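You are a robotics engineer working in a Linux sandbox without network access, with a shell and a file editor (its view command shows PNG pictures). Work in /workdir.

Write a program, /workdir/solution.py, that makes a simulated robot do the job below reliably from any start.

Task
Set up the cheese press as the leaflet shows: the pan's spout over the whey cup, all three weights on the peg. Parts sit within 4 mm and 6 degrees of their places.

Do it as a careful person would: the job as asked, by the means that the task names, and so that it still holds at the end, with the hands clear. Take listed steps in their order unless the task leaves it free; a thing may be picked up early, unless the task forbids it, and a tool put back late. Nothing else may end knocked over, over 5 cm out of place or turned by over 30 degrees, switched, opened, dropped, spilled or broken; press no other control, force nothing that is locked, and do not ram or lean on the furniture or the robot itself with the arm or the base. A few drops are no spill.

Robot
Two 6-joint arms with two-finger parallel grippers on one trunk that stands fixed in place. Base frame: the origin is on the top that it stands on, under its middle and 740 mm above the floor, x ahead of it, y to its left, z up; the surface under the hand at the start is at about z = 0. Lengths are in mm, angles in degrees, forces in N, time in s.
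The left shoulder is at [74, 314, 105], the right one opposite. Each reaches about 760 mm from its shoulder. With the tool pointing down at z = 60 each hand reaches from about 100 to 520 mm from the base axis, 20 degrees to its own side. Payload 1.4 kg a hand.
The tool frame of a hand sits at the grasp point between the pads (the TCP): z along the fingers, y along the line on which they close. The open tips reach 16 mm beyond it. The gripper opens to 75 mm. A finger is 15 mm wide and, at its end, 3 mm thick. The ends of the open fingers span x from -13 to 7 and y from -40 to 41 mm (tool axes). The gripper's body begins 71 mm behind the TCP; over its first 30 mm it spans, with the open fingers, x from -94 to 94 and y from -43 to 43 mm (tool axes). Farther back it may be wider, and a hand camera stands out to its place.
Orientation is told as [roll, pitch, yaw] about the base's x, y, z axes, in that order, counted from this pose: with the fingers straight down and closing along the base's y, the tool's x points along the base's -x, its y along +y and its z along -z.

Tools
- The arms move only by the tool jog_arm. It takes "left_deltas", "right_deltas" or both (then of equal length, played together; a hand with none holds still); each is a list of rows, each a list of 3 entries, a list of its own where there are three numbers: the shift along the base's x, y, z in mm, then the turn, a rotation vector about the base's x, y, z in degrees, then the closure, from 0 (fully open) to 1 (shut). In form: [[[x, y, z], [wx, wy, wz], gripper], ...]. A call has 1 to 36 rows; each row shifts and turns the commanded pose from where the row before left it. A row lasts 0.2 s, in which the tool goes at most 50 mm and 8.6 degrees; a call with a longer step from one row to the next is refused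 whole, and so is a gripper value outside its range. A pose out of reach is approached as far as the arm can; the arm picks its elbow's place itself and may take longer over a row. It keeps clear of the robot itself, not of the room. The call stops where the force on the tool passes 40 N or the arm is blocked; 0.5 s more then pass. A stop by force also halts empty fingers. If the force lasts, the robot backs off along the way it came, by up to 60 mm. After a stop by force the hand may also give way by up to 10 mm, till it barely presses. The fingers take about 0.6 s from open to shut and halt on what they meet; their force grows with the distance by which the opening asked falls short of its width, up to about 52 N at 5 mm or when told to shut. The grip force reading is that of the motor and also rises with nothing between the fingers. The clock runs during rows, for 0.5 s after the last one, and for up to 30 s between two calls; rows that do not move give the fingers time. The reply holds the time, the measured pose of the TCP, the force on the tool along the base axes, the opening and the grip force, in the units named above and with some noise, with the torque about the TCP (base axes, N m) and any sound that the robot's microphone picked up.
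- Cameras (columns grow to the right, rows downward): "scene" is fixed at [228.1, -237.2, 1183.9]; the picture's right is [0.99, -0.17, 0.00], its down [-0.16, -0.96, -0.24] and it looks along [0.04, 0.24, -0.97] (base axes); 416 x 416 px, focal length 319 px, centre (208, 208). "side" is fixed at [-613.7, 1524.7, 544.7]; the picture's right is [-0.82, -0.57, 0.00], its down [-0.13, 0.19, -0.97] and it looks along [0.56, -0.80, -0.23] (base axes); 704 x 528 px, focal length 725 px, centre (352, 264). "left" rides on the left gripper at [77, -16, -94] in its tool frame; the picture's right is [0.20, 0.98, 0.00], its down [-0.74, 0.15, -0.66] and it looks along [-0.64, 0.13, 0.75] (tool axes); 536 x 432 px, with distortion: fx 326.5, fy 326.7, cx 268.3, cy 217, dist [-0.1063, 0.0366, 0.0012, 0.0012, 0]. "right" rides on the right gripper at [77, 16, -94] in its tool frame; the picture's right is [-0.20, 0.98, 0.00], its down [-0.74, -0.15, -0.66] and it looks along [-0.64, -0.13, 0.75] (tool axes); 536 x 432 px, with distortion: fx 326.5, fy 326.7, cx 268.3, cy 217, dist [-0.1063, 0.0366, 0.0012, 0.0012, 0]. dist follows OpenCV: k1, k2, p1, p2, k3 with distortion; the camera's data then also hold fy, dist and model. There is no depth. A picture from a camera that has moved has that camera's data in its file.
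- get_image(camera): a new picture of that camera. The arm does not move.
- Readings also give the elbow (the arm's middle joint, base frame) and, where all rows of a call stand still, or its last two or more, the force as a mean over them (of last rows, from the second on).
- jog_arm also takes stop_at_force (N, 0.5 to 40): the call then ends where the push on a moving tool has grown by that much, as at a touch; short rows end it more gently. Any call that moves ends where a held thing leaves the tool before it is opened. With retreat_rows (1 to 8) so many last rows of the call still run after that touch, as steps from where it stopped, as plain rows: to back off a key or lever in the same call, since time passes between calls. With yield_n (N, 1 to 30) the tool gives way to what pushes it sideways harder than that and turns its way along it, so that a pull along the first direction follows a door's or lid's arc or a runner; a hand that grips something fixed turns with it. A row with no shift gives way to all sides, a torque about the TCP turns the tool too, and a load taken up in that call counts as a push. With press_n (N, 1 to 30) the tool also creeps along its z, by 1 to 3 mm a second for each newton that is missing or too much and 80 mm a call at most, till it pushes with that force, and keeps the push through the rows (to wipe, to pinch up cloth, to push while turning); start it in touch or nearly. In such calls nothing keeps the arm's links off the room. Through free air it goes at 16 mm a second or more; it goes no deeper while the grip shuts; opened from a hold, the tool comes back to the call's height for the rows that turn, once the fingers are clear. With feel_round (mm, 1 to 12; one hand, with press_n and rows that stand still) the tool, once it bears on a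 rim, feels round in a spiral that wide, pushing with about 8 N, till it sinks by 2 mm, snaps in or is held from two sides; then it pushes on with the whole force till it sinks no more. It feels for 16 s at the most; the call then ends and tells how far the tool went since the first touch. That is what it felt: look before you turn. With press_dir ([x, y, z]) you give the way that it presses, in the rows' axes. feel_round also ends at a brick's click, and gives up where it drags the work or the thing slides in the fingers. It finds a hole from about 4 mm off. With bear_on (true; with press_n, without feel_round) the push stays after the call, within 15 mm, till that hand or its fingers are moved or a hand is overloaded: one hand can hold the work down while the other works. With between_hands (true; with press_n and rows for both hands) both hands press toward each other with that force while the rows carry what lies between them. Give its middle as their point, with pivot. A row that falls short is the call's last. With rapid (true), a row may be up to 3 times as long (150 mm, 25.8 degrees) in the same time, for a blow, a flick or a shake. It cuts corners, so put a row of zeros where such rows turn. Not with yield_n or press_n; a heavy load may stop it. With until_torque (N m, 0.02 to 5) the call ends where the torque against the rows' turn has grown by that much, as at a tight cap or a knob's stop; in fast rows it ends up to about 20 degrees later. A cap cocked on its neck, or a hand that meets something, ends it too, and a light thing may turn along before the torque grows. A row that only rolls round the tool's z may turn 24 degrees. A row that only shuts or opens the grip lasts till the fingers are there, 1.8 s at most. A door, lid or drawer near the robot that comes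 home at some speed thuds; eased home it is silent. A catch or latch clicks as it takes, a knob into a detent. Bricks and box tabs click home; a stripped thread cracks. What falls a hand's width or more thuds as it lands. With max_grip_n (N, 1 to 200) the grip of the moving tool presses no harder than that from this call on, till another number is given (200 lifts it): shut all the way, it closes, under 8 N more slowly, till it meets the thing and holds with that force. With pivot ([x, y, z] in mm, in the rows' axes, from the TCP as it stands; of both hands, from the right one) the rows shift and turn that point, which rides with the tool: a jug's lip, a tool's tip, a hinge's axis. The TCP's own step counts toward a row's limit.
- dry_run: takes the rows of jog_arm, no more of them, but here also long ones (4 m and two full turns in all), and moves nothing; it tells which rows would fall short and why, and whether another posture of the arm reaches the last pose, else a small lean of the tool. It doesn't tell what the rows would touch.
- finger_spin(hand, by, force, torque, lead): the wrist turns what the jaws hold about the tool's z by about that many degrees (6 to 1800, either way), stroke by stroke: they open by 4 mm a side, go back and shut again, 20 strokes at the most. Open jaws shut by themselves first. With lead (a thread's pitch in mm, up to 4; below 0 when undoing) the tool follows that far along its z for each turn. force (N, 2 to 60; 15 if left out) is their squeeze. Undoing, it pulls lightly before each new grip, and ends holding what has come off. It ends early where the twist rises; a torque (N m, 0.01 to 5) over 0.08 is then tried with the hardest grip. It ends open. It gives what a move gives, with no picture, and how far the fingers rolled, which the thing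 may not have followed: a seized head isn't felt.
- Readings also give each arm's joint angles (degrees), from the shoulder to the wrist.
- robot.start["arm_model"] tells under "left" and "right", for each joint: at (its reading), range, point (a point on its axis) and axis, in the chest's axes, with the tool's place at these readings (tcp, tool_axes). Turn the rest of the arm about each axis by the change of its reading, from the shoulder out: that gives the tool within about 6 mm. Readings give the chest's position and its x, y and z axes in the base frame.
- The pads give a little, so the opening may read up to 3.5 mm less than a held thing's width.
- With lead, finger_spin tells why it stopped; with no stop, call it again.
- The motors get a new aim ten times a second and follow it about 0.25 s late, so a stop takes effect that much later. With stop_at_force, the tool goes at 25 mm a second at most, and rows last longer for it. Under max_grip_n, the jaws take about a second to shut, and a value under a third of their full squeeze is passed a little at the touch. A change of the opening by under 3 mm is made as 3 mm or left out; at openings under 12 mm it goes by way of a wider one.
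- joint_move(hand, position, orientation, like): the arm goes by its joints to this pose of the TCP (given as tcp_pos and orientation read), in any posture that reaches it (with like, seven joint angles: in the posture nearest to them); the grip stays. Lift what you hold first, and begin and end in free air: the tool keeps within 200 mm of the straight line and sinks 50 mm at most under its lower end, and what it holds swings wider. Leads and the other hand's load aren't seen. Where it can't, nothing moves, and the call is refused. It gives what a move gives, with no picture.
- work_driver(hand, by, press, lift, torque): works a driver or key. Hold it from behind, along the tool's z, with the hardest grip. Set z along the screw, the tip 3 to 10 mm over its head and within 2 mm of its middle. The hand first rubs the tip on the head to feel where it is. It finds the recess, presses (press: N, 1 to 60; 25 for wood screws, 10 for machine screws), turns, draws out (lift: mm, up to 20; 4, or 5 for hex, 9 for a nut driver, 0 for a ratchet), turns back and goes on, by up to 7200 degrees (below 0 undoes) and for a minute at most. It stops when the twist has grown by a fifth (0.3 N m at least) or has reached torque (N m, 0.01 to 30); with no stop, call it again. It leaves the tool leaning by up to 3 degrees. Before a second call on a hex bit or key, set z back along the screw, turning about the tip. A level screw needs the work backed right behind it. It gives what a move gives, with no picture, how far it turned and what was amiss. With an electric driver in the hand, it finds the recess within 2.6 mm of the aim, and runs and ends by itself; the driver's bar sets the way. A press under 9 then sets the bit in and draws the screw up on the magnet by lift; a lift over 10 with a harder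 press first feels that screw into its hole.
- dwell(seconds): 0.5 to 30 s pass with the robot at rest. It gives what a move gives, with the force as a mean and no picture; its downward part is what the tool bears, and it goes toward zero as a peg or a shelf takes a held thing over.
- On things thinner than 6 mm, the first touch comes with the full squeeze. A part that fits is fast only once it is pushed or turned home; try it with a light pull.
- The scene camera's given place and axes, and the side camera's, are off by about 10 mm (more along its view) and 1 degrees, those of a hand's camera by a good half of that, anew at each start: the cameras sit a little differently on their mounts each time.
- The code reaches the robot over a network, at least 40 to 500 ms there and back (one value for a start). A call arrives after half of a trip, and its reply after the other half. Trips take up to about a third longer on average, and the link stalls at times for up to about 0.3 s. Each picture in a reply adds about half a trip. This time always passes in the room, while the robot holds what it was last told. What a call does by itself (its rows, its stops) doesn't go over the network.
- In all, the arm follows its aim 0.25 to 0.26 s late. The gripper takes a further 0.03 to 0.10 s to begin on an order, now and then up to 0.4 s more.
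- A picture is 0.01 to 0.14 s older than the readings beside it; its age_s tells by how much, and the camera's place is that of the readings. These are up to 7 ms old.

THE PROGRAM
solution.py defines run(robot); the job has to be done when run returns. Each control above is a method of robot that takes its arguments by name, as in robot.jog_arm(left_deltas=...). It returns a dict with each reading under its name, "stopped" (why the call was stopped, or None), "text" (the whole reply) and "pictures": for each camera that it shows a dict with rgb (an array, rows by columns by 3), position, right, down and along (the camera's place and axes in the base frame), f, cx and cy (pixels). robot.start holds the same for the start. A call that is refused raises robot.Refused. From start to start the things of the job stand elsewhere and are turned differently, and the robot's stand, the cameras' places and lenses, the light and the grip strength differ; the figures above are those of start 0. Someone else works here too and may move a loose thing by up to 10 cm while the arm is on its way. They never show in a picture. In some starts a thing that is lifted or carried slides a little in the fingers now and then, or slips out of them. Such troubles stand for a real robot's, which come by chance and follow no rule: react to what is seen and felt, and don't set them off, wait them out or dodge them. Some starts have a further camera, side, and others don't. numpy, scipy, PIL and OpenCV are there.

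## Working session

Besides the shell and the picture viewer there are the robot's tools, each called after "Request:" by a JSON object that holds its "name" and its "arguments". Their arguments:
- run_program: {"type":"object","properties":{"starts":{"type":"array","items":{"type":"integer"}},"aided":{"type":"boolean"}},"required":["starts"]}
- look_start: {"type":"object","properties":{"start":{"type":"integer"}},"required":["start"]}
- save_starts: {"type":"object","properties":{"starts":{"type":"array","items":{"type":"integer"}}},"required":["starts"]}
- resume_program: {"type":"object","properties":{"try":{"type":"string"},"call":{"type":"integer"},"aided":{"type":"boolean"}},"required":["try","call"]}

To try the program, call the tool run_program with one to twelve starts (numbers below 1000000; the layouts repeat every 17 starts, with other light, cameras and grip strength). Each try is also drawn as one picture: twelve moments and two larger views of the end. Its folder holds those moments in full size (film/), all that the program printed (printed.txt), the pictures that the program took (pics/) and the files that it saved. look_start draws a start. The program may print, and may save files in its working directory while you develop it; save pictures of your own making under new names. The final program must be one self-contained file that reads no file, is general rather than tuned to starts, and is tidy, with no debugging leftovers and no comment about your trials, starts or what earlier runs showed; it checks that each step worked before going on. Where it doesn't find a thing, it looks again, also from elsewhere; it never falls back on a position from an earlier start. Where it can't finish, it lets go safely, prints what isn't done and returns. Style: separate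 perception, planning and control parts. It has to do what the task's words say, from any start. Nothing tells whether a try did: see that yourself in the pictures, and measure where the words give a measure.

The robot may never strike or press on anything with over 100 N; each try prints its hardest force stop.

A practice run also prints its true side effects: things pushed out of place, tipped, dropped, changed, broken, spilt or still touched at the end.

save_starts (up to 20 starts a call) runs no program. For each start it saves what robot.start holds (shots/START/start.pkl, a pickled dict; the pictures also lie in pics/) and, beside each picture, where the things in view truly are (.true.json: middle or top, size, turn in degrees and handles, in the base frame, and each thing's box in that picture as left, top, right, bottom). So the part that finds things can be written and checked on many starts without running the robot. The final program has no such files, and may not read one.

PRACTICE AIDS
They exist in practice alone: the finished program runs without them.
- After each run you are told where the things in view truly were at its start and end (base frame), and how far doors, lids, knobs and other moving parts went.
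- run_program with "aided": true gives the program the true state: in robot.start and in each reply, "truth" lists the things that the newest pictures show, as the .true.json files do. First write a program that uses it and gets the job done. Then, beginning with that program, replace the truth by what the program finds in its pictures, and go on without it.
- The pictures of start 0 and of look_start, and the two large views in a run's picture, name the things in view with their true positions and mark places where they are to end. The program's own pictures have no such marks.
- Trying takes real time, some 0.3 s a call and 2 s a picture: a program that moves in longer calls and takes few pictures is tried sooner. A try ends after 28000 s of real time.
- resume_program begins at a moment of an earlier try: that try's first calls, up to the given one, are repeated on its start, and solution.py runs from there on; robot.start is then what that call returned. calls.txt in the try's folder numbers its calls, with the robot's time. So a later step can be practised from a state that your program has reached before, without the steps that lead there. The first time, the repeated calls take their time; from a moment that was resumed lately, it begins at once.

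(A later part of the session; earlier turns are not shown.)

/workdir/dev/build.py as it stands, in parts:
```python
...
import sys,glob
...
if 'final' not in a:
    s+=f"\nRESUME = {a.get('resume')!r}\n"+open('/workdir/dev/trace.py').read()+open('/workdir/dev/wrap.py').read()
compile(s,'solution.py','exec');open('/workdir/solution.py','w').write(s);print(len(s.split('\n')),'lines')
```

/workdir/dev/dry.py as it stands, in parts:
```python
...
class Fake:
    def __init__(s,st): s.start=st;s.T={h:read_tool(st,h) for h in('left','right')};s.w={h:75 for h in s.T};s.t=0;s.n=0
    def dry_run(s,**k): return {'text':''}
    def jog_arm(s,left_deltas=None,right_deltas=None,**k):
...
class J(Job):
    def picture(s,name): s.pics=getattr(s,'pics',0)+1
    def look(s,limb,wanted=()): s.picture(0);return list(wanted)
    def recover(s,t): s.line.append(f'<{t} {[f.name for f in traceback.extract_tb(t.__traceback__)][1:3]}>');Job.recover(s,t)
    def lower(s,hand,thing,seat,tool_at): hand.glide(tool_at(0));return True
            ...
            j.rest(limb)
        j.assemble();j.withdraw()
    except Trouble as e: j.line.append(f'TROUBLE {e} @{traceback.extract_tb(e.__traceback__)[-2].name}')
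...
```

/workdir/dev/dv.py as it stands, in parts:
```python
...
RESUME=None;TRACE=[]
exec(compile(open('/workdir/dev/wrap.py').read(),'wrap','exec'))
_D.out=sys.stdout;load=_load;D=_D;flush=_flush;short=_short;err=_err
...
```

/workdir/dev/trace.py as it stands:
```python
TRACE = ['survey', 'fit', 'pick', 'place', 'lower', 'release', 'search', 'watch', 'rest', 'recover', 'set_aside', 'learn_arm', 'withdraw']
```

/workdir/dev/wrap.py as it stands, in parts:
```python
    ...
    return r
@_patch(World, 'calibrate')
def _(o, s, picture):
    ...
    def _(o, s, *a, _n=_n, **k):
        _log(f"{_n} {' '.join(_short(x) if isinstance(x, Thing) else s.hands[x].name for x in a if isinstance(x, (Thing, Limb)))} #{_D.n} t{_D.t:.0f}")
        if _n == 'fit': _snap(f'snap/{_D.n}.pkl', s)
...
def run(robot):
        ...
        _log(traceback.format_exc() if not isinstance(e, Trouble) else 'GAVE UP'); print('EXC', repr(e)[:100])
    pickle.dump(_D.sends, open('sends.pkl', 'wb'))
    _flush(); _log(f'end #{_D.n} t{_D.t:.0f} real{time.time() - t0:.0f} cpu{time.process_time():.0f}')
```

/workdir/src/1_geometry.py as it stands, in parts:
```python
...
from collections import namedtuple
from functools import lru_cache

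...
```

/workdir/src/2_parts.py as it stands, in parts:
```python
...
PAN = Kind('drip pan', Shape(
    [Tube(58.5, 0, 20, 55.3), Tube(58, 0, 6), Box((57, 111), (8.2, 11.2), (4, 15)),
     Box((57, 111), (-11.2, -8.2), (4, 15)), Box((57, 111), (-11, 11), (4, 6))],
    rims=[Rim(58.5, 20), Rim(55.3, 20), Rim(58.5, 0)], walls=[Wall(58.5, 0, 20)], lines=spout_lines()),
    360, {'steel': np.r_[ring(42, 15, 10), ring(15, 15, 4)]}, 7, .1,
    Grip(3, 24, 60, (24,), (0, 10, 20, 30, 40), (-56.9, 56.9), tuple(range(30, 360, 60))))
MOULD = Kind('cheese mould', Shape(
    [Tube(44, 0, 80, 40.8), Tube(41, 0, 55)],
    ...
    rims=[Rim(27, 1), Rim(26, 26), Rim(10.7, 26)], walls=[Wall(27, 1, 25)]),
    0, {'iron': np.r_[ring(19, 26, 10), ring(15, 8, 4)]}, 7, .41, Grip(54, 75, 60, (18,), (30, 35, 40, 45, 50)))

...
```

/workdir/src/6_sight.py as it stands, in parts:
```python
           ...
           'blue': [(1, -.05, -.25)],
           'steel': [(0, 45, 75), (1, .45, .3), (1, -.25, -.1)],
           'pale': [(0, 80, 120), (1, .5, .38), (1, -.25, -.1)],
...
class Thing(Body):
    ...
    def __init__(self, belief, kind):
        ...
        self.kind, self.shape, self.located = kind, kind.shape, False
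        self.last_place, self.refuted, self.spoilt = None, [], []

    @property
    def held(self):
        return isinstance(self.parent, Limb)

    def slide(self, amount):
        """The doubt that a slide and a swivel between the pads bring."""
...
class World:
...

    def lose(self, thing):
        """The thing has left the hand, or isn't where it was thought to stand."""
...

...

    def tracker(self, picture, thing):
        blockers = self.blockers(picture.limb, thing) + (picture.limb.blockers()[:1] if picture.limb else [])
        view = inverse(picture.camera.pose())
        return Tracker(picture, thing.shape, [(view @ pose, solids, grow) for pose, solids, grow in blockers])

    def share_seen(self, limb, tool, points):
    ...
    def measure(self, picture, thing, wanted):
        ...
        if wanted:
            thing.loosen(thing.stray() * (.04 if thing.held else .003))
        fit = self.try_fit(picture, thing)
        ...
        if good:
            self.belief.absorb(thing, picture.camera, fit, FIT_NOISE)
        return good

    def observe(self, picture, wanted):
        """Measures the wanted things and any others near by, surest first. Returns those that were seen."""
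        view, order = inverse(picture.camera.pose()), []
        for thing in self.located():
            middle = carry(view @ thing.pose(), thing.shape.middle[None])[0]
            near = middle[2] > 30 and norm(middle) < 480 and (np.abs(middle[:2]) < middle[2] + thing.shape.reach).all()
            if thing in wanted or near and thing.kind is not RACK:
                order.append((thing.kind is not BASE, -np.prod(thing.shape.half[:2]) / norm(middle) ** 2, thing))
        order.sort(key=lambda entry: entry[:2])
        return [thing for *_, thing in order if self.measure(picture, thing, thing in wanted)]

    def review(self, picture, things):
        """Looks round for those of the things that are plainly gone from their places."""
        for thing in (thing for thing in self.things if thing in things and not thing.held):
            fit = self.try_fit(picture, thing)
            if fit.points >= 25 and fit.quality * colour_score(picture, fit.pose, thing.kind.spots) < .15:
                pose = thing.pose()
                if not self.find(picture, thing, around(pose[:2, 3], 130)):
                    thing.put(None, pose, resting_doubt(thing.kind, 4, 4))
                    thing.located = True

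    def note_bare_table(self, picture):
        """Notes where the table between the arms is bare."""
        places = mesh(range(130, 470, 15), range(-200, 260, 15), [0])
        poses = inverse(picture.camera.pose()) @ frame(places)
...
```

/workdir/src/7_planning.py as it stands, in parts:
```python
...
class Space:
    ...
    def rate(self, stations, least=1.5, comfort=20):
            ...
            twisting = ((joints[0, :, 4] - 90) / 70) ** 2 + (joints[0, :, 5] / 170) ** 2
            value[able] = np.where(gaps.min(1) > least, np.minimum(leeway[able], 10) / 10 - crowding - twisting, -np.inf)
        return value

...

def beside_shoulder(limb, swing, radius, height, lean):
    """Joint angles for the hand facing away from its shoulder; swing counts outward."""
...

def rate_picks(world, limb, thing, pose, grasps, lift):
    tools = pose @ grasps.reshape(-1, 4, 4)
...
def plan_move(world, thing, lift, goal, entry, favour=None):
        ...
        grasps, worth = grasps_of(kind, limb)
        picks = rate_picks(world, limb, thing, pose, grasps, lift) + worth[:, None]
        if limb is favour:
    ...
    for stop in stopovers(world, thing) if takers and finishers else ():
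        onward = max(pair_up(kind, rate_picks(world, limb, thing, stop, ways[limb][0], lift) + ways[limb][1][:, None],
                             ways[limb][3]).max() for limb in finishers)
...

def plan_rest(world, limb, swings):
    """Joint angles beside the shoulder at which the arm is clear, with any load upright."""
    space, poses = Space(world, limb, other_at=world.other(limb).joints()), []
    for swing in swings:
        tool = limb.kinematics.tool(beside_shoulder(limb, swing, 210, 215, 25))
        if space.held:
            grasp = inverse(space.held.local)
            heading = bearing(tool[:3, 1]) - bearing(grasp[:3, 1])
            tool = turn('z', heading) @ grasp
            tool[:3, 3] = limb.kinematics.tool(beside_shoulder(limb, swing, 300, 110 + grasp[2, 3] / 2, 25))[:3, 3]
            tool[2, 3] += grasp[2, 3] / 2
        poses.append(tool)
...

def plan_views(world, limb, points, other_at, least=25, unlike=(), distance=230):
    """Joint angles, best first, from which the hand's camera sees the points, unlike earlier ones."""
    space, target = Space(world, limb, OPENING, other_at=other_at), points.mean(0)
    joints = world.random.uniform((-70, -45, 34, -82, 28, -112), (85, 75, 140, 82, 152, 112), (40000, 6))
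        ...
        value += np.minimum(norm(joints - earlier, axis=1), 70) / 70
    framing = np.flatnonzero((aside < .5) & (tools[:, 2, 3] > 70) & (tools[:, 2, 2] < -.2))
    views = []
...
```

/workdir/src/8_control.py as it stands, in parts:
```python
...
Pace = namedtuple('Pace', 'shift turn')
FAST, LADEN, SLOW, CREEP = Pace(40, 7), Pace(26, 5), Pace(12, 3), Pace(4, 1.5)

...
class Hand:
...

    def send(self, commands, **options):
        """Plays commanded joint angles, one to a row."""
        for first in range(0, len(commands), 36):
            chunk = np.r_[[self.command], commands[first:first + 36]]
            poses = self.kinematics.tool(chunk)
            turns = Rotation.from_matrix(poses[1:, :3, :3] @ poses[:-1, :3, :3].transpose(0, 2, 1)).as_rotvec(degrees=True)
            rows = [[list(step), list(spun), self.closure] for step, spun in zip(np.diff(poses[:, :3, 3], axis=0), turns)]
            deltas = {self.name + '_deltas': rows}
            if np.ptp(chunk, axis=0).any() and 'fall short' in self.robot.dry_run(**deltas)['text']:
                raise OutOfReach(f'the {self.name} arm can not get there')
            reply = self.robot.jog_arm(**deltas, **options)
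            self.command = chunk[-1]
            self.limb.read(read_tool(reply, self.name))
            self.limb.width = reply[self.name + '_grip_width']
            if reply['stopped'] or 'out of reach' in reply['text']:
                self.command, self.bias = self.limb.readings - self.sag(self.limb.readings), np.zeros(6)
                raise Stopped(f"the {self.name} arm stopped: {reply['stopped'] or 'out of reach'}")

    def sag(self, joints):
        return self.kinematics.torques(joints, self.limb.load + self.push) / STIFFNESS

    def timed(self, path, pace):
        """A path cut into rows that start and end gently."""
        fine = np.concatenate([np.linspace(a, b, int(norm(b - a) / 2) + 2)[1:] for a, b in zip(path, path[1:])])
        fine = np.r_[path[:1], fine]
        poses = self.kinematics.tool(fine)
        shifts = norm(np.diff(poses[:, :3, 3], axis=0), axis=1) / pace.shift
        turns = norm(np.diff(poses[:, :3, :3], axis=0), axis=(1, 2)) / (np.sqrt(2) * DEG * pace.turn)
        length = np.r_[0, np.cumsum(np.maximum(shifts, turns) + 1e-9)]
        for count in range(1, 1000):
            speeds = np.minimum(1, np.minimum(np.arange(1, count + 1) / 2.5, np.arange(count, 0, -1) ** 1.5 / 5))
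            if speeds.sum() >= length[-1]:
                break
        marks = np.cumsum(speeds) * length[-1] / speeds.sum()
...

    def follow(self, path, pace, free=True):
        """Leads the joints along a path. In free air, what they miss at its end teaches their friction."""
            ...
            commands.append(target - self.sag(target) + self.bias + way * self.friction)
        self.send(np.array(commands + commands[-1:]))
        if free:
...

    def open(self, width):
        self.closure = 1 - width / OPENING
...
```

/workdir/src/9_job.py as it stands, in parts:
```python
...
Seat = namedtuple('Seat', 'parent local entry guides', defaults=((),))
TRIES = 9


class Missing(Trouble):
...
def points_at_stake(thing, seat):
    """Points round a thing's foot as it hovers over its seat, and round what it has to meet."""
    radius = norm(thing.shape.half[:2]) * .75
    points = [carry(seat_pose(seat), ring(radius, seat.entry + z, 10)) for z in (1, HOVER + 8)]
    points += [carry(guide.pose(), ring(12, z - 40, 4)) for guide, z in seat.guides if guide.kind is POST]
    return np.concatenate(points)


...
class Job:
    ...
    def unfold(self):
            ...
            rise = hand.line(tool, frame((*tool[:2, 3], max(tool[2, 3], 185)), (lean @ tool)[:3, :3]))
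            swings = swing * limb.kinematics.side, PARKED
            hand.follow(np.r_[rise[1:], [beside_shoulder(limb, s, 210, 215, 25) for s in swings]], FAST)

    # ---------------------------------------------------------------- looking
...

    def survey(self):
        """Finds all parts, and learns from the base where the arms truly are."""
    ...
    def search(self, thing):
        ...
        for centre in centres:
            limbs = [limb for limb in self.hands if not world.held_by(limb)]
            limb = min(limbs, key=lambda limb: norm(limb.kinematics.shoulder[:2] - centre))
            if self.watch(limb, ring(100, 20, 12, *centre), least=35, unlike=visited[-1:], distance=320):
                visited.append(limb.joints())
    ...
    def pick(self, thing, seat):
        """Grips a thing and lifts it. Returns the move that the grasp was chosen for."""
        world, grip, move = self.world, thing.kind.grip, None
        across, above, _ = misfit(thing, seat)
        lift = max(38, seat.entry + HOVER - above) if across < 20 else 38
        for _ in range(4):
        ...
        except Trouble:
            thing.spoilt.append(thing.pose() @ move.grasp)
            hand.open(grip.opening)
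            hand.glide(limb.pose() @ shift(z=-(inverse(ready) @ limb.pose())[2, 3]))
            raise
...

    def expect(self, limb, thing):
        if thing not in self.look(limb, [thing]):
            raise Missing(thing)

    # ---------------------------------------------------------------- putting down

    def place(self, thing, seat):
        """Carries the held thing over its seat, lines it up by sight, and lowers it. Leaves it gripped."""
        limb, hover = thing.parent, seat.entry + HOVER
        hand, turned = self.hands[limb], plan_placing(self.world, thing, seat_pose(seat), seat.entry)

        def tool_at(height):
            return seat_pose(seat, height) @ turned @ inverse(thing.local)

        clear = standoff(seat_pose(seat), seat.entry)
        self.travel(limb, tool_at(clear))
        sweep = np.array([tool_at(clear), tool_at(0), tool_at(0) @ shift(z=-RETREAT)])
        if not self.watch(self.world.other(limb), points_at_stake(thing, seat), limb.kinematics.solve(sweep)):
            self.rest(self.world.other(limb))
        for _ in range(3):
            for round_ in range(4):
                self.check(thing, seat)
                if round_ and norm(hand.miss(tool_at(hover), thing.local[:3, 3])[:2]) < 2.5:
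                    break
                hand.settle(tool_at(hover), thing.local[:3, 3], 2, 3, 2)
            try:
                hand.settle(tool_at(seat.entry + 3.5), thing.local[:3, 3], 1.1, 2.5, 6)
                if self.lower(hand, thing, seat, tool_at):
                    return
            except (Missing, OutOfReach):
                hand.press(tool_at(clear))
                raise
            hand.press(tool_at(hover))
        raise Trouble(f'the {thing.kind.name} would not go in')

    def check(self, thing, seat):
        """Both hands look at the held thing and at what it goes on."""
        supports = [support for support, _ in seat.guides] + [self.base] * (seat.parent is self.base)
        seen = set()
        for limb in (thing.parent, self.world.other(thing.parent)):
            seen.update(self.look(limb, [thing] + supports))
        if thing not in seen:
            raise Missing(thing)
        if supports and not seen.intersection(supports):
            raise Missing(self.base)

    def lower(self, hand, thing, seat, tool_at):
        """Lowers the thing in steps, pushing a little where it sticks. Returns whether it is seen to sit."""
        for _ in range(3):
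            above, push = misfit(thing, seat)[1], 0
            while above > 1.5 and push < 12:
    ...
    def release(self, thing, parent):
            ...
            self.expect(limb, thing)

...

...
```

```bash
cd /workdir && python3 - <<'E'
def sub(p,*pairs):
    s=open(p).read()
    for a,b in pairs:
        assert s.count(a)==1,(p,a,s.count(a))
        s=s.replace(a,b)
    open(p,'w').write(s)
def cut(p,a,b,new):
    s=open(p).read();i=s.index(a);j=s.index(b,i) if b else len(s);open(p,'w').write(s[:i]+new+s[j:])

sub('src/2_parts.py',
("""    [Tube(58.5, 0, 20, 55.3), Tube(58, 0, 6), Box((57, 111), (8.2, 11.2), (4, 15)),
     Box((57, 111), (-11.2, -8.2), (4, 15)), Box((57, 111), (-11, 11), (4, 6))],
""","""    [Tube(58.5, 0, 20, 55.3), Tube(58, 0, 6), Box((57, 111), (-11.2, 11.2), (4, 15))],
"""),
("""MOULD = Kind(""","""SPOUT = Shape(PAN.shape.solids, lines=spout_lines())
MOULD = Kind("""),
("Grip(54, 75, 60, (18,), (30, 35, 40, 45, 50)))","\n    Grip(54, 75, 60, (18,), (0, 10, 20, 30, 35, 40, 45, 50)))"),
(".41, \n",".41,\n"))

sub('src/6_sight.py',
("'steel': [(0, 45, 75), (1, .45, .3), (1, -.25, -.1)]","'steel': [(0, 35, 60), (1, .6, .45), (1, -.25, -.1)]"),
("""        self.last_place, self.refuted, self.spoilt = None, [], []
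""","""        self.last_place, self.refuted, self.spoilt = None, [], []
        self.facing_known = True

    def put(self, parent, pose, doubt):
        super().put(parent, pose, doubt)
        self.facing_known = self.kind is not PAN
"""),
("""    def tracker(self, picture, thing):""","""    def tracker(self, picture, thing, shape=None):"""),
("""        return Tracker(picture, thing.shape, [(view @ pose, solids, grow) for pose, solids, grow in blockers])
""","""        return Tracker(picture, shape or thing.shape, [(view @ pose, solids, grow) for pose, solids, grow in blockers])

    def doubt_between(self, thing, other):
        \"\"\"The covariance of a thing's place from another's, in the base frame's axes.\"\"\"
        axes = thing.pose()[:3, :3]
        return axes @ self.belief.expect(thing, other, FIT_NOISE)[1][:3, :3] @ axes.T
"""),
("(.04 if thing.held else .003)","(.006 if thing.held else .003)"),
("""            self.belief.absorb(thing, picture.camera, fit, FIT_NOISE)
        return good
""","""            self.belief.absorb(thing, picture.camera, fit, FIT_NOISE)
            if wanted and thing.kind is PAN:
                self.find_spout(picture, thing)
        return good

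    def find_spout(self, picture, pan):
        \"\"\"Learns which way the pan faces if its spout shows, where it is expected or anywhere round it.\"\"\"
        tracker, expected = self.tracker(picture, pan, SPOUT), inverse(picture.camera.pose()) @ pan.pose()

        def score(pose):
            points, directions = tracker.visible(pose)
            if len(points) < 25:
                return 0
            edges = picture.normals(carry(pose, points), directions @ pose[:3, :3].T)
            return picture.edge_score(*edges, 2) * np.sqrt(min(len(points), 80))

        for yaws in ([0], np.arange(0, 360, 2.5)):
            pose = max(expected @ turn('z', yaws), key=score)
            fit = tracker.refine(pose, pose, variance(.5, .5, .5, .3, .3, 2))
            if fit.quality > .53 and fit.points >= 25:
                yaw = bearing((inverse(expected) @ fit.pose)[:3, 0])
                if abs(yaw) > 1.5:
                    pan.put(pan.parent, pan.pose() @ turn('z', yaw), variance(3, 3, 2, 2, 2, 1))
                    self.measure(picture, pan, False)
                pan.facing_known = True
                return
"""),
("""    def lose(self, thing):""","""    def disturb(self, thing):
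        \"\"\"The fingers may have pushed the thing.\"\"\"
        thing.put(thing.parent, thing.pose(), thing.stray())

    def lose(self, thing):"""))

p='src/7_planning.py'
sub(p,
("""            value[able] = np.where(gaps.min(1) > least, np.minimum(leeway[able], 10) / 10 - crowding - twisting, -np.inf)
""","""            stretching = np.maximum(1 - (joints[..., 2].min(0) - JOINT_LOW[2]) / 25, 0)
            worth = np.minimum(leeway[able], 10) / 10 - crowding - twisting - stretching
            value[able] = np.where(gaps.min(1) > least, worth, -np.inf)
"""),
("lift) + worth[:, None]","lift) + worth"),
("ways[limb][1][:, None]","ways[limb][1]"),
("def plan_views(world, limb, points, other_at, least=25, unlike=(), distance=230):","def plan_views(world, limb, points, other_at, least=25, unlike=(), distance=230, doubt=None):"),
("""from which the hand's camera sees the points, unlike earlier ones.\"\"\"
""","""from which the hand's camera sees the points.

    Views are preferred that are unlike earlier ones, and that look across the doubt about a place.
    \"\"\"
"""),
("""    framing = np.flatnonzero(""","""    if doubt is not None:
        left = (offset[:, :2] ** 2).sum(1) / (offset @ np.linalg.inv(doubt) * offset).sum(1)
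        value -= 1.5 * np.sqrt(left) / spread(doubt)
    framing = np.flatnonzero("""),
("""def plan_views(""","""def spread(doubt):
    \"\"\"The greatest standard deviation sideways.\"\"\"
    return np.sqrt(np.linalg.eigvalsh(doubt[:2, :2])[-1])


def plan_views("""))
cut(p,"def beside_shoulder","def rate_picks",'''def beside_shoulder(limb, swing, grasp=None):
    """A pose of rest, facing away from the shoulder, with any load upright. The swing counts outward."""
    heading, back = swing * limb.kinematics.side, np.interp(swing, (60, PARKED), (0, 1))
    spoke = frame(limb.kinematics.shoulder * (1, 1, 0)) @ turn('z', heading)
    if grasp is None:
        return spoke @ hand_pose((210 + 80 * back, 0, 215 - 15 * back), 0, 25 - 10 * back)
    upright = turn('z', 90 - bearing(grasp[:3, 1])) @ grasp
    return spoke @ frame((300, 0, 110 + grasp[2, 3]), upright[:3, :3])


def grasps_of(kind, limb):
    """Tool poses in the part's frame, by manner of grip and by heading, and their worth."""
    grip = kind.grip
    height, lean, aside = mesh(grip.heights, grip.leans, grip.aside).T
    grasps = turn('z', grip.headings) @ hand_pose(np.c_[0 * aside, aside, height], 0, lean)[:, None]
    way_in = grasps @ shift(z=-np.array([0, 15, 30]))[:, None, None]
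    finger_gap, palm_gap = (shape_gap(kind.shape, np.eye(4), carry_balls(way_in, balls)).min(0)
                            for balls in (finger_balls(grip.opening), palm_balls(limb.camera.local)))
    worth = -(.004 * lean + .002 * (height - grip.heights[0]))[:, None] - np.maximum(1 - palm_gap / 14, 0)
    worth[(finger_gap <= 0) | (palm_gap <= 6)] = -np.inf
    usable = np.isfinite(worth).any(1)
    return grasps[usable], worth[usable]


''')
cut(p,"def plan_rest","def spread",'''def plan_rest(world, limb, swings):
    """Joint angles beside the shoulder at which the arm is clear; earlier swings are preferred."""
    space = Space(world, limb, other_at=world.other(limb).joints())
    poses = np.array([beside_shoulder(limb, swing, space.held and inverse(space.held.local)) for swing in swings])
    values = space.rate(poses[None], 10, 50) - .1 * np.arange(len(poses))
    if not np.isfinite(values.max()):
        raise OutOfReach('no place to rest')
    return space.solve(poses[values.argmax()])


''')

p='src/8_control.py'
sub(p,("FAST, LADEN, SLOW, CREEP = Pace(40, 7)","LIMIT, FAST, LADEN, SLOW, CREEP = Pace(47, 8.1), Pace(40, 7)"))
cut(p,"    def send(","    def sag(",'''    def send(self, commands, **options):
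        """Plays commanded joint angles, one to a row; a step that is too long for a row is split."""
        path = np.r_[[self.command], commands]
        commands = np.concatenate([np.linspace(a, b, int(rows) + 2)[1:]
                                   for a, b, rows in zip(path, path[1:], self.strides(path, LIMIT))])
        for first in range(0, len(commands), 36):
            chunk = np.r_[[self.command], commands[first:first + 36]]
            reply = self.jog(self.kinematics.tool(chunk), options)
            self.command = chunk[-1]
            self.limb.read(read_tool(reply, self.name))
            self.limb.width = reply[self.name + '_grip_width']
            if reply['stopped'] or 'out of reach' in reply['text']:
                self.command, self.bias = self.limb.readings - self.sag(self.limb.readings), np.zeros(6)
                raise Stopped(f"the {self.name} arm stopped: {reply['stopped'] or 'out of reach'}")

    def jog(self, poses, options):
        steps = np.diff(poses[:, :3, 3], axis=0)
        turns = Rotation.from_matrix((poses[1:] @ inverse(poses[:-1]))[:, :3, :3]).as_rotvec(degrees=True)
        deltas = {self.name + '_deltas': [[list(step), list(spun), self.closure] for step, spun in zip(steps, turns)]}
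        try:
            if steps.any() and 'fall short' in self.robot.dry_run(**deltas)['text']:
                raise OutOfReach(f'the {self.name} arm can not get there')
            return self.robot.jog_arm(**deltas, **options)
        except self.robot.Refused as refusal:
            raise OutOfReach(f'the {self.name} arm refused: {refusal}') from refusal

    def strides(self, path, pace):
        """How many rows each step of a path takes."""
        steps = np.diff(self.kinematics.tool(path), axis=0)
        turns = norm(steps[:, :3, :3], axis=(1, 2)) / (np.sqrt(2) * DEG)
        return np.maximum(norm(steps[:, :3, 3], axis=1) / pace.shift, turns / pace.turn)

''')
cut(p,"        poses = self.kinematics.tool(fine)","        for count in range(1, 1000)",'''        length = np.r_[0, np.cumsum(self.strides(fine, pace) + 1e-9)]
''')
sub(p,("""    def open(self, width):""","""    def sink(self):
        \"\"\"Goes straight down until something is felt.\"\"\"
        while self.limb.pose()[2, 3] > 20:
            try:
                self.follow(self.line(self.limb.pose(), shift(z=-12) @ self.limb.pose())[1:], CREEP, False, stop_at_force=8)
            except Trouble:
                return

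    def open(self, width):"""),
("def follow(self, path, pace, free=True):","def follow(self, path, pace, free=True, **options):"),
("self.send(np.array(commands + commands[-1:]))","self.send(np.array(commands + commands[-1:]), **options)"))

p='src/9_job.py'
sub(p,
("""            swings = swing * limb.kinematics.side, PARKED
            hand.follow(np.r_[rise[1:], [beside_shoulder(limb, s, 210, 215, 25) for s in swings]], FAST)
""","""            rests = np.array([beside_shoulder(limb, angle) for angle in (swing * limb.kinematics.side, PARKED)])
            hand.follow(np.r_[rise[1:], limb.kinematics.solve(rests)], FAST)
"""),
("""        world, grip, move = self.world, thing.kind.grip, None
""","""        world, grip, move = self.world, thing.kind.grip, None
        self.see_facing(thing)
"""),
("""            thing.spoilt.append(thing.pose() @ move.grasp)
""","""            thing.spoilt.append(thing.pose() @ move.grasp)
            world.disturb(thing)
"""),
("""    def expect(self, limb, thing):
        if thing not in self.look(limb, [thing]):
            raise Missing(thing)
""","""    def expect(self, limb, thing):
        if thing not in self.look(limb, [thing]):
            raise Missing(thing)

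    def see_facing(self, thing):
        \"\"\"Looks at a thing from above until it shows which way it faces.\"\"\"
        visited = []
        while not thing.facing_known:
            if len(visited) == 4:
                raise Trouble(f'the {thing.kind.name} does not show which way it faces')
            limb = self.nearest_free(thing.pose()[:2, 3])
            self.watch(limb, carry(thing.pose(), ring(95, 18, 16)), least=35, unlike=visited, distance=260)
            visited.append(limb.joints())
            self.expect(limb, thing)
"""),
("""            limbs = [limb for limb in self.hands if not world.held_by(limb)]
            limb = min(limbs, key=lambda limb: norm(limb.kinematics.shoulder[:2] - centre))
""","""            limb = self.nearest_free(centre)
"""),
("""    def survey(self):""","""    def nearest_free(self, place):
        limbs = [limb for limb in self.hands if not self.world.held_by(limb)]
        return min(limbs, key=lambda limb: norm(limb.kinematics.shoulder[:2] - place))

    def survey(self):"""),
("""            self.watch(limb, carry(thing.pose(), thing.shape.balls()[:, :3] * (1.2, 1.2, 1)))
            self.expect(limb, thing)
""","""            self.watch(limb, carry(thing.pose(), thing.shape.balls()[:, :3] * (1.2, 1.2, 1)))
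            self.expect(limb, thing)
        self.see_facing(thing)
"""),
("""    return np.concatenate(points)
""","""    points += [carry(seat_pose(seat), ring(12, 30, 12, 90))] * (thing.kind is PAN)
    return np.concatenate(points)
"""),
("radius = norm(thing.shape.half[:2]) * .75","radius = thing.shape.half[1] * 1.1"),
("TRIES = 9\n","TRIES = 9\nSURE = .8\n"))
cut(p,"        clear = standoff(","    def check(",'''        clear = standoff(seat_pose(seat), seat.entry)
        self.travel(limb, tool_at(clear))
        for _ in range(3):
            self.world.let_slide(thing, 1.5)
            self.line_up(hand, thing, seat, tool_at)
            try:
                hand.settle(tool_at(seat.entry + 3.5), thing.local[:3, 3], 1.1, 2.5, 6)
                if self.lower(hand, thing, seat, tool_at):
                    return
            except (Missing, OutOfReach):
                hand.press(tool_at(clear))
                raise
            hand.press(tool_at(hover))
        raise Trouble(f'the {thing.kind.name} would not go in')

    def line_up(self, hand, thing, seat, tool_at):
        """Hovers the thing over its seat. The other hand watches, from further sides while doubt is left."""
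        limb, hover, watcher = hand.limb, seat.entry + HOVER, self.world.other(hand.limb)
        sweep = limb.kinematics.solve(np.array([limb.pose(), tool_at(0), tool_at(0) @ shift(z=-RETREAT)]))
        sweep, mate = sweep[~np.isnan(sweep).any(1)], seat.guides[0][0] if seat.guides else seat.parent
        for view in range(1 if mate is self.world.table else 3):
            doubt = self.world.doubt_between(thing, mate)
            if view and spread(doubt) < SURE and thing.facing_known:
                break
            if not self.watch(watcher, points_at_stake(thing, seat), sweep, doubt=doubt):
                self.rest(watcher)
            for round_ in range(4):
                self.check(thing, seat)
                off = to_twist(inverse(limb.pose()) @ tool_at(hover))
                if norm(off[3:]) > 15:
                    raise Trouble(f'the {thing.kind.name} has turned in the hand')
                if view + round_ and norm(hand.miss(tool_at(hover), thing.local[:3, 3])[:2]) < 2.5:
                    break
                hand.settle(tool_at(hover), thing.local[:3, 3], 2, 3, 2)

''')
cut(p,"    def withdraw(self):",None,'''    def inspect(self):
        """Looks the press over from both sides, and puts what is not in its place back on the list."""
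        for limb in self.hands:
            if self.watch(limb, carry(self.base.pose(), np.r_[ring(75, 60, 10), ring(50, 220, 6)]), least=40, distance=330):
                self.look(limb, list(self.done))
            self.rest(limb)
        self.todo = [(thing, seat) for thing, seat in self.done.items() if not is_seated(thing, seat)]

    def withdraw(self):
        """Puts down whatever a hand still holds, and takes both hands away."""
        for limb, hand in self.hands.items():
            thing = self.world.held_by(limb)
            with suppress(Trouble):
                if thing:
                    self.set_aside(thing)
            with suppress(Trouble):
                if thing and thing.held:
                    hand.sink()
                    self.release(thing, None)
            with suppress(Trouble):
                self.rest(limb)


def run(robot):
    job = Job(robot)
    try:
        job.survey()
        job.assemble()
        job.inspect()
    except Trouble as trouble:
        print(f'Stopped: {trouble}.')
    job.withdraw()
    if job.todo or not job.done:
        print('Not in place:', ', '.join(thing.kind.name for thing, _ in job.todo) or 'all parts')
    else:
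        print('The cheese press is set up.')
''')
sub('src/1_geometry.py',("from functools import","from contextlib import suppress\nfrom functools import"))
sub('dev/trace.py',("'withdraw'","'withdraw', 'line_up', 'inspect', 'see_facing'"))
sub('dev/dry.py',("    def dry_run(s","    Refused=KeyError\n    def dry_run(s"),("s.picture(0);return list(wanted)","s.picture(0);s.pan.facing_known=True;return list(wanted)"),
("    def recover(s,t)","    def line_up(s,*a): s.world.doubt_between=lambda *a:np.eye(3)*.3;Job.line_up(s,*a)\n    def recover(s,t)"),("j.assemble();j.withdraw()","j.assemble();j.inspect();j.withdraw()"))
sub('dev/wrap.py',("""        _log(f"{_n} {' '""","""        if _n == 'see_facing' and a[0].facing_known: return
        _log(f"{_n} {' '"""),
("@_patch(World, 'calibrate')","""@_patch(World, 'doubt_between')
def _(o, s, *a):
    r = o(s, *a); _log(f'  doubt {spread(r):.2f} z{r[2, 2] ** .5:.2f}'); return r
@_patch(World, 'find_spout')
def _(o, s, picture, pan):
    b = bearing(pan.pose()[:3, 0]); k, pan.facing_known = pan.facing_known, False; o(s, picture, pan)
    tr = [t['yaw'] for t in _D.truth or [] if t['name'] == 'drip pan']
    _log(f'  spout {pan.facing_known} {b:.1f}>{bearing(pan.pose()[:3, 0]):.1f} {tr}'); pan.facing_known |= k
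@_patch(World, 'calibrate')"""))
E
(timeout 550 python3 dev/dry.py 17 19 5 & timeout 550 python3 dev/dry.py 23 25 10; wait)
```

```text
23 cpu29 sim518 calls209 [392] cup:r20/1.9 [blind] pan:l40/1.4 mou:r30/2.4 fol:r40/2.3 [blind] blo:r40/1.6 [blind] pos:l30/2.2 pos:l40/2.2 [424] pos:l50/2.2 pos:l40/2.3 [432] pla:l40/2.3 wei:l45/1.0 wei:l45/1.5 wei:l45/1.2 [386]
17 cpu29 sim567 calls225 cup:r10/0.6* cup:l10/2.3 pan:r20/1.7 [398] mou:r30/2.4 fol:r40/2.2 [blind] blo:r40/1.6 [blind] pos:l30/2.2 pos:l40/2.2 pos:l50/2.2 pos:l40/2.1 pla:l40/2.3 wei:l45/1.2 wei:l45/1.3 wei:l40/-0.1
19 cpu23 sim531 calls211 cup:r20/2.0 pan:r30/1.3 [382] mou:r30/2.4 fol:r40/2.3 blo:r40/1.5 pos:l40/2.2 pos:l40/2.2 [425] pos:l50/2.2 pos:l40/2.3 pla:l40/2.2 wei:l40/1.3 wei:l40/1.8 wei:l40/1.3
25 cpu28 sim599 calls230 cup:r0/0.4* cup:l0/2.1 [416] pan:r30/1.5 mou:r40/2.3 fol:r40/2.1 blo:r40/1.3 pos:l40/2.2 pos:l50/2.2 pos:l50/2.3 [440] pos:l50/2.3 pla:l40/1.7 [397] wei:l45/1.3 wei:l45/1.8 wei:l40/1.5 [425]
5 cpu25 sim572 calls229 [390] cup:r0/0.5* [393] cup:l20/2.2 pan:r40/1.4 mou:r40/2.2 fol:r50/1.9 blo:r50/1.2 pos:l40/2.2 pos:l40/2.2 pos:l50/2.2 pos:l50/2.3 pla:l40/2.2 wei:l40/1.3 wei:l40/1.8 wei:l40/1.2
10 cpu22 sim544 calls211 cup:r20/2.1 pan:r30/1.2 mou:r40/2.3 fol:r40/2.3 blo:r40/1.6 pos:l40/2.2 pos:l40/2.2 pos:l50/2.2 pos:l40/2.3 pla:l40/2.3 wei:l40/1.3 wei:l40/1.6 wei:l40/1.2
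```

```bash
cd /workdir && cat > dev/ed.py <<'E'
def sub(p,*pairs):
    s=open(p).read()
    for a,b in pairs:
        assert s.count(a)==1,(p,a,s.count(a))
        s=s.replace(a,b)
    open(p,'w').write(s)
def cut(p,a,b,new):
    s=open(p).read();i=s.index(a);j=s.index(b,i) if b else len(s);open(p,'w').write(s[:i]+new+s[j:])
E
python3 - <<'E'
exec(open('dev/ed.py').read())
p='src/8_control.py'
cut(p,"    def sink(","    def open(",'''    def sink(self):
        """Goes straight down until the load bears on something."""
        height = np.inf
        while height - self.limb.pose()[2, 3] > 2:
            height = self.limb.pose()[2, 3]
            self.press(shift(z=-10) @ self.limb.pose())

''')
sub(p,("free=True, **options):","free=True):"),("commands[-1:]), **options)","commands[-1:]))"))
sub('dev/wrap.py',("""    pickle.dump(_D.sends""","""    if _D.truth is not None or robot.start.get('aided'): pass
    try:
        _flush(); tr = robot.get_image(camera='scene').get('truth')
        b = _true(next(t for t in tr if t['name'] == 'cheese press base')); w = []
        for t in tr:
            k = _NAMES.get(t['name'])
            if k in (None, BASE): continue
            T = inverse(b) @ _true(t); xy = T[:2, 3] - (CUP_SEAT * (k is CUP), 0)
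            w.append(f"{k.name.split()[-1][:3]}{min(norm(xy - h) for h in (HOLES if k is POST else [0])):.1f}z{T[2, 3]:.0f}" + (f"y{(bearing(T[:3, 0]) + k.period / 2) % k.period - k.period / 2:.0f}" if k.period else '') + (f"t{t['tilt']:.0f}" if t['tilt'] > .5 else ''))
        _log('final', *w)
    except Exception: pass
    pickle.dump(_D.sends"""),("    if _D.truth is not None or robot.start.get('aided'): pass\n",""))
E
python3 dev/build.py
```

```text
2210 lines
```

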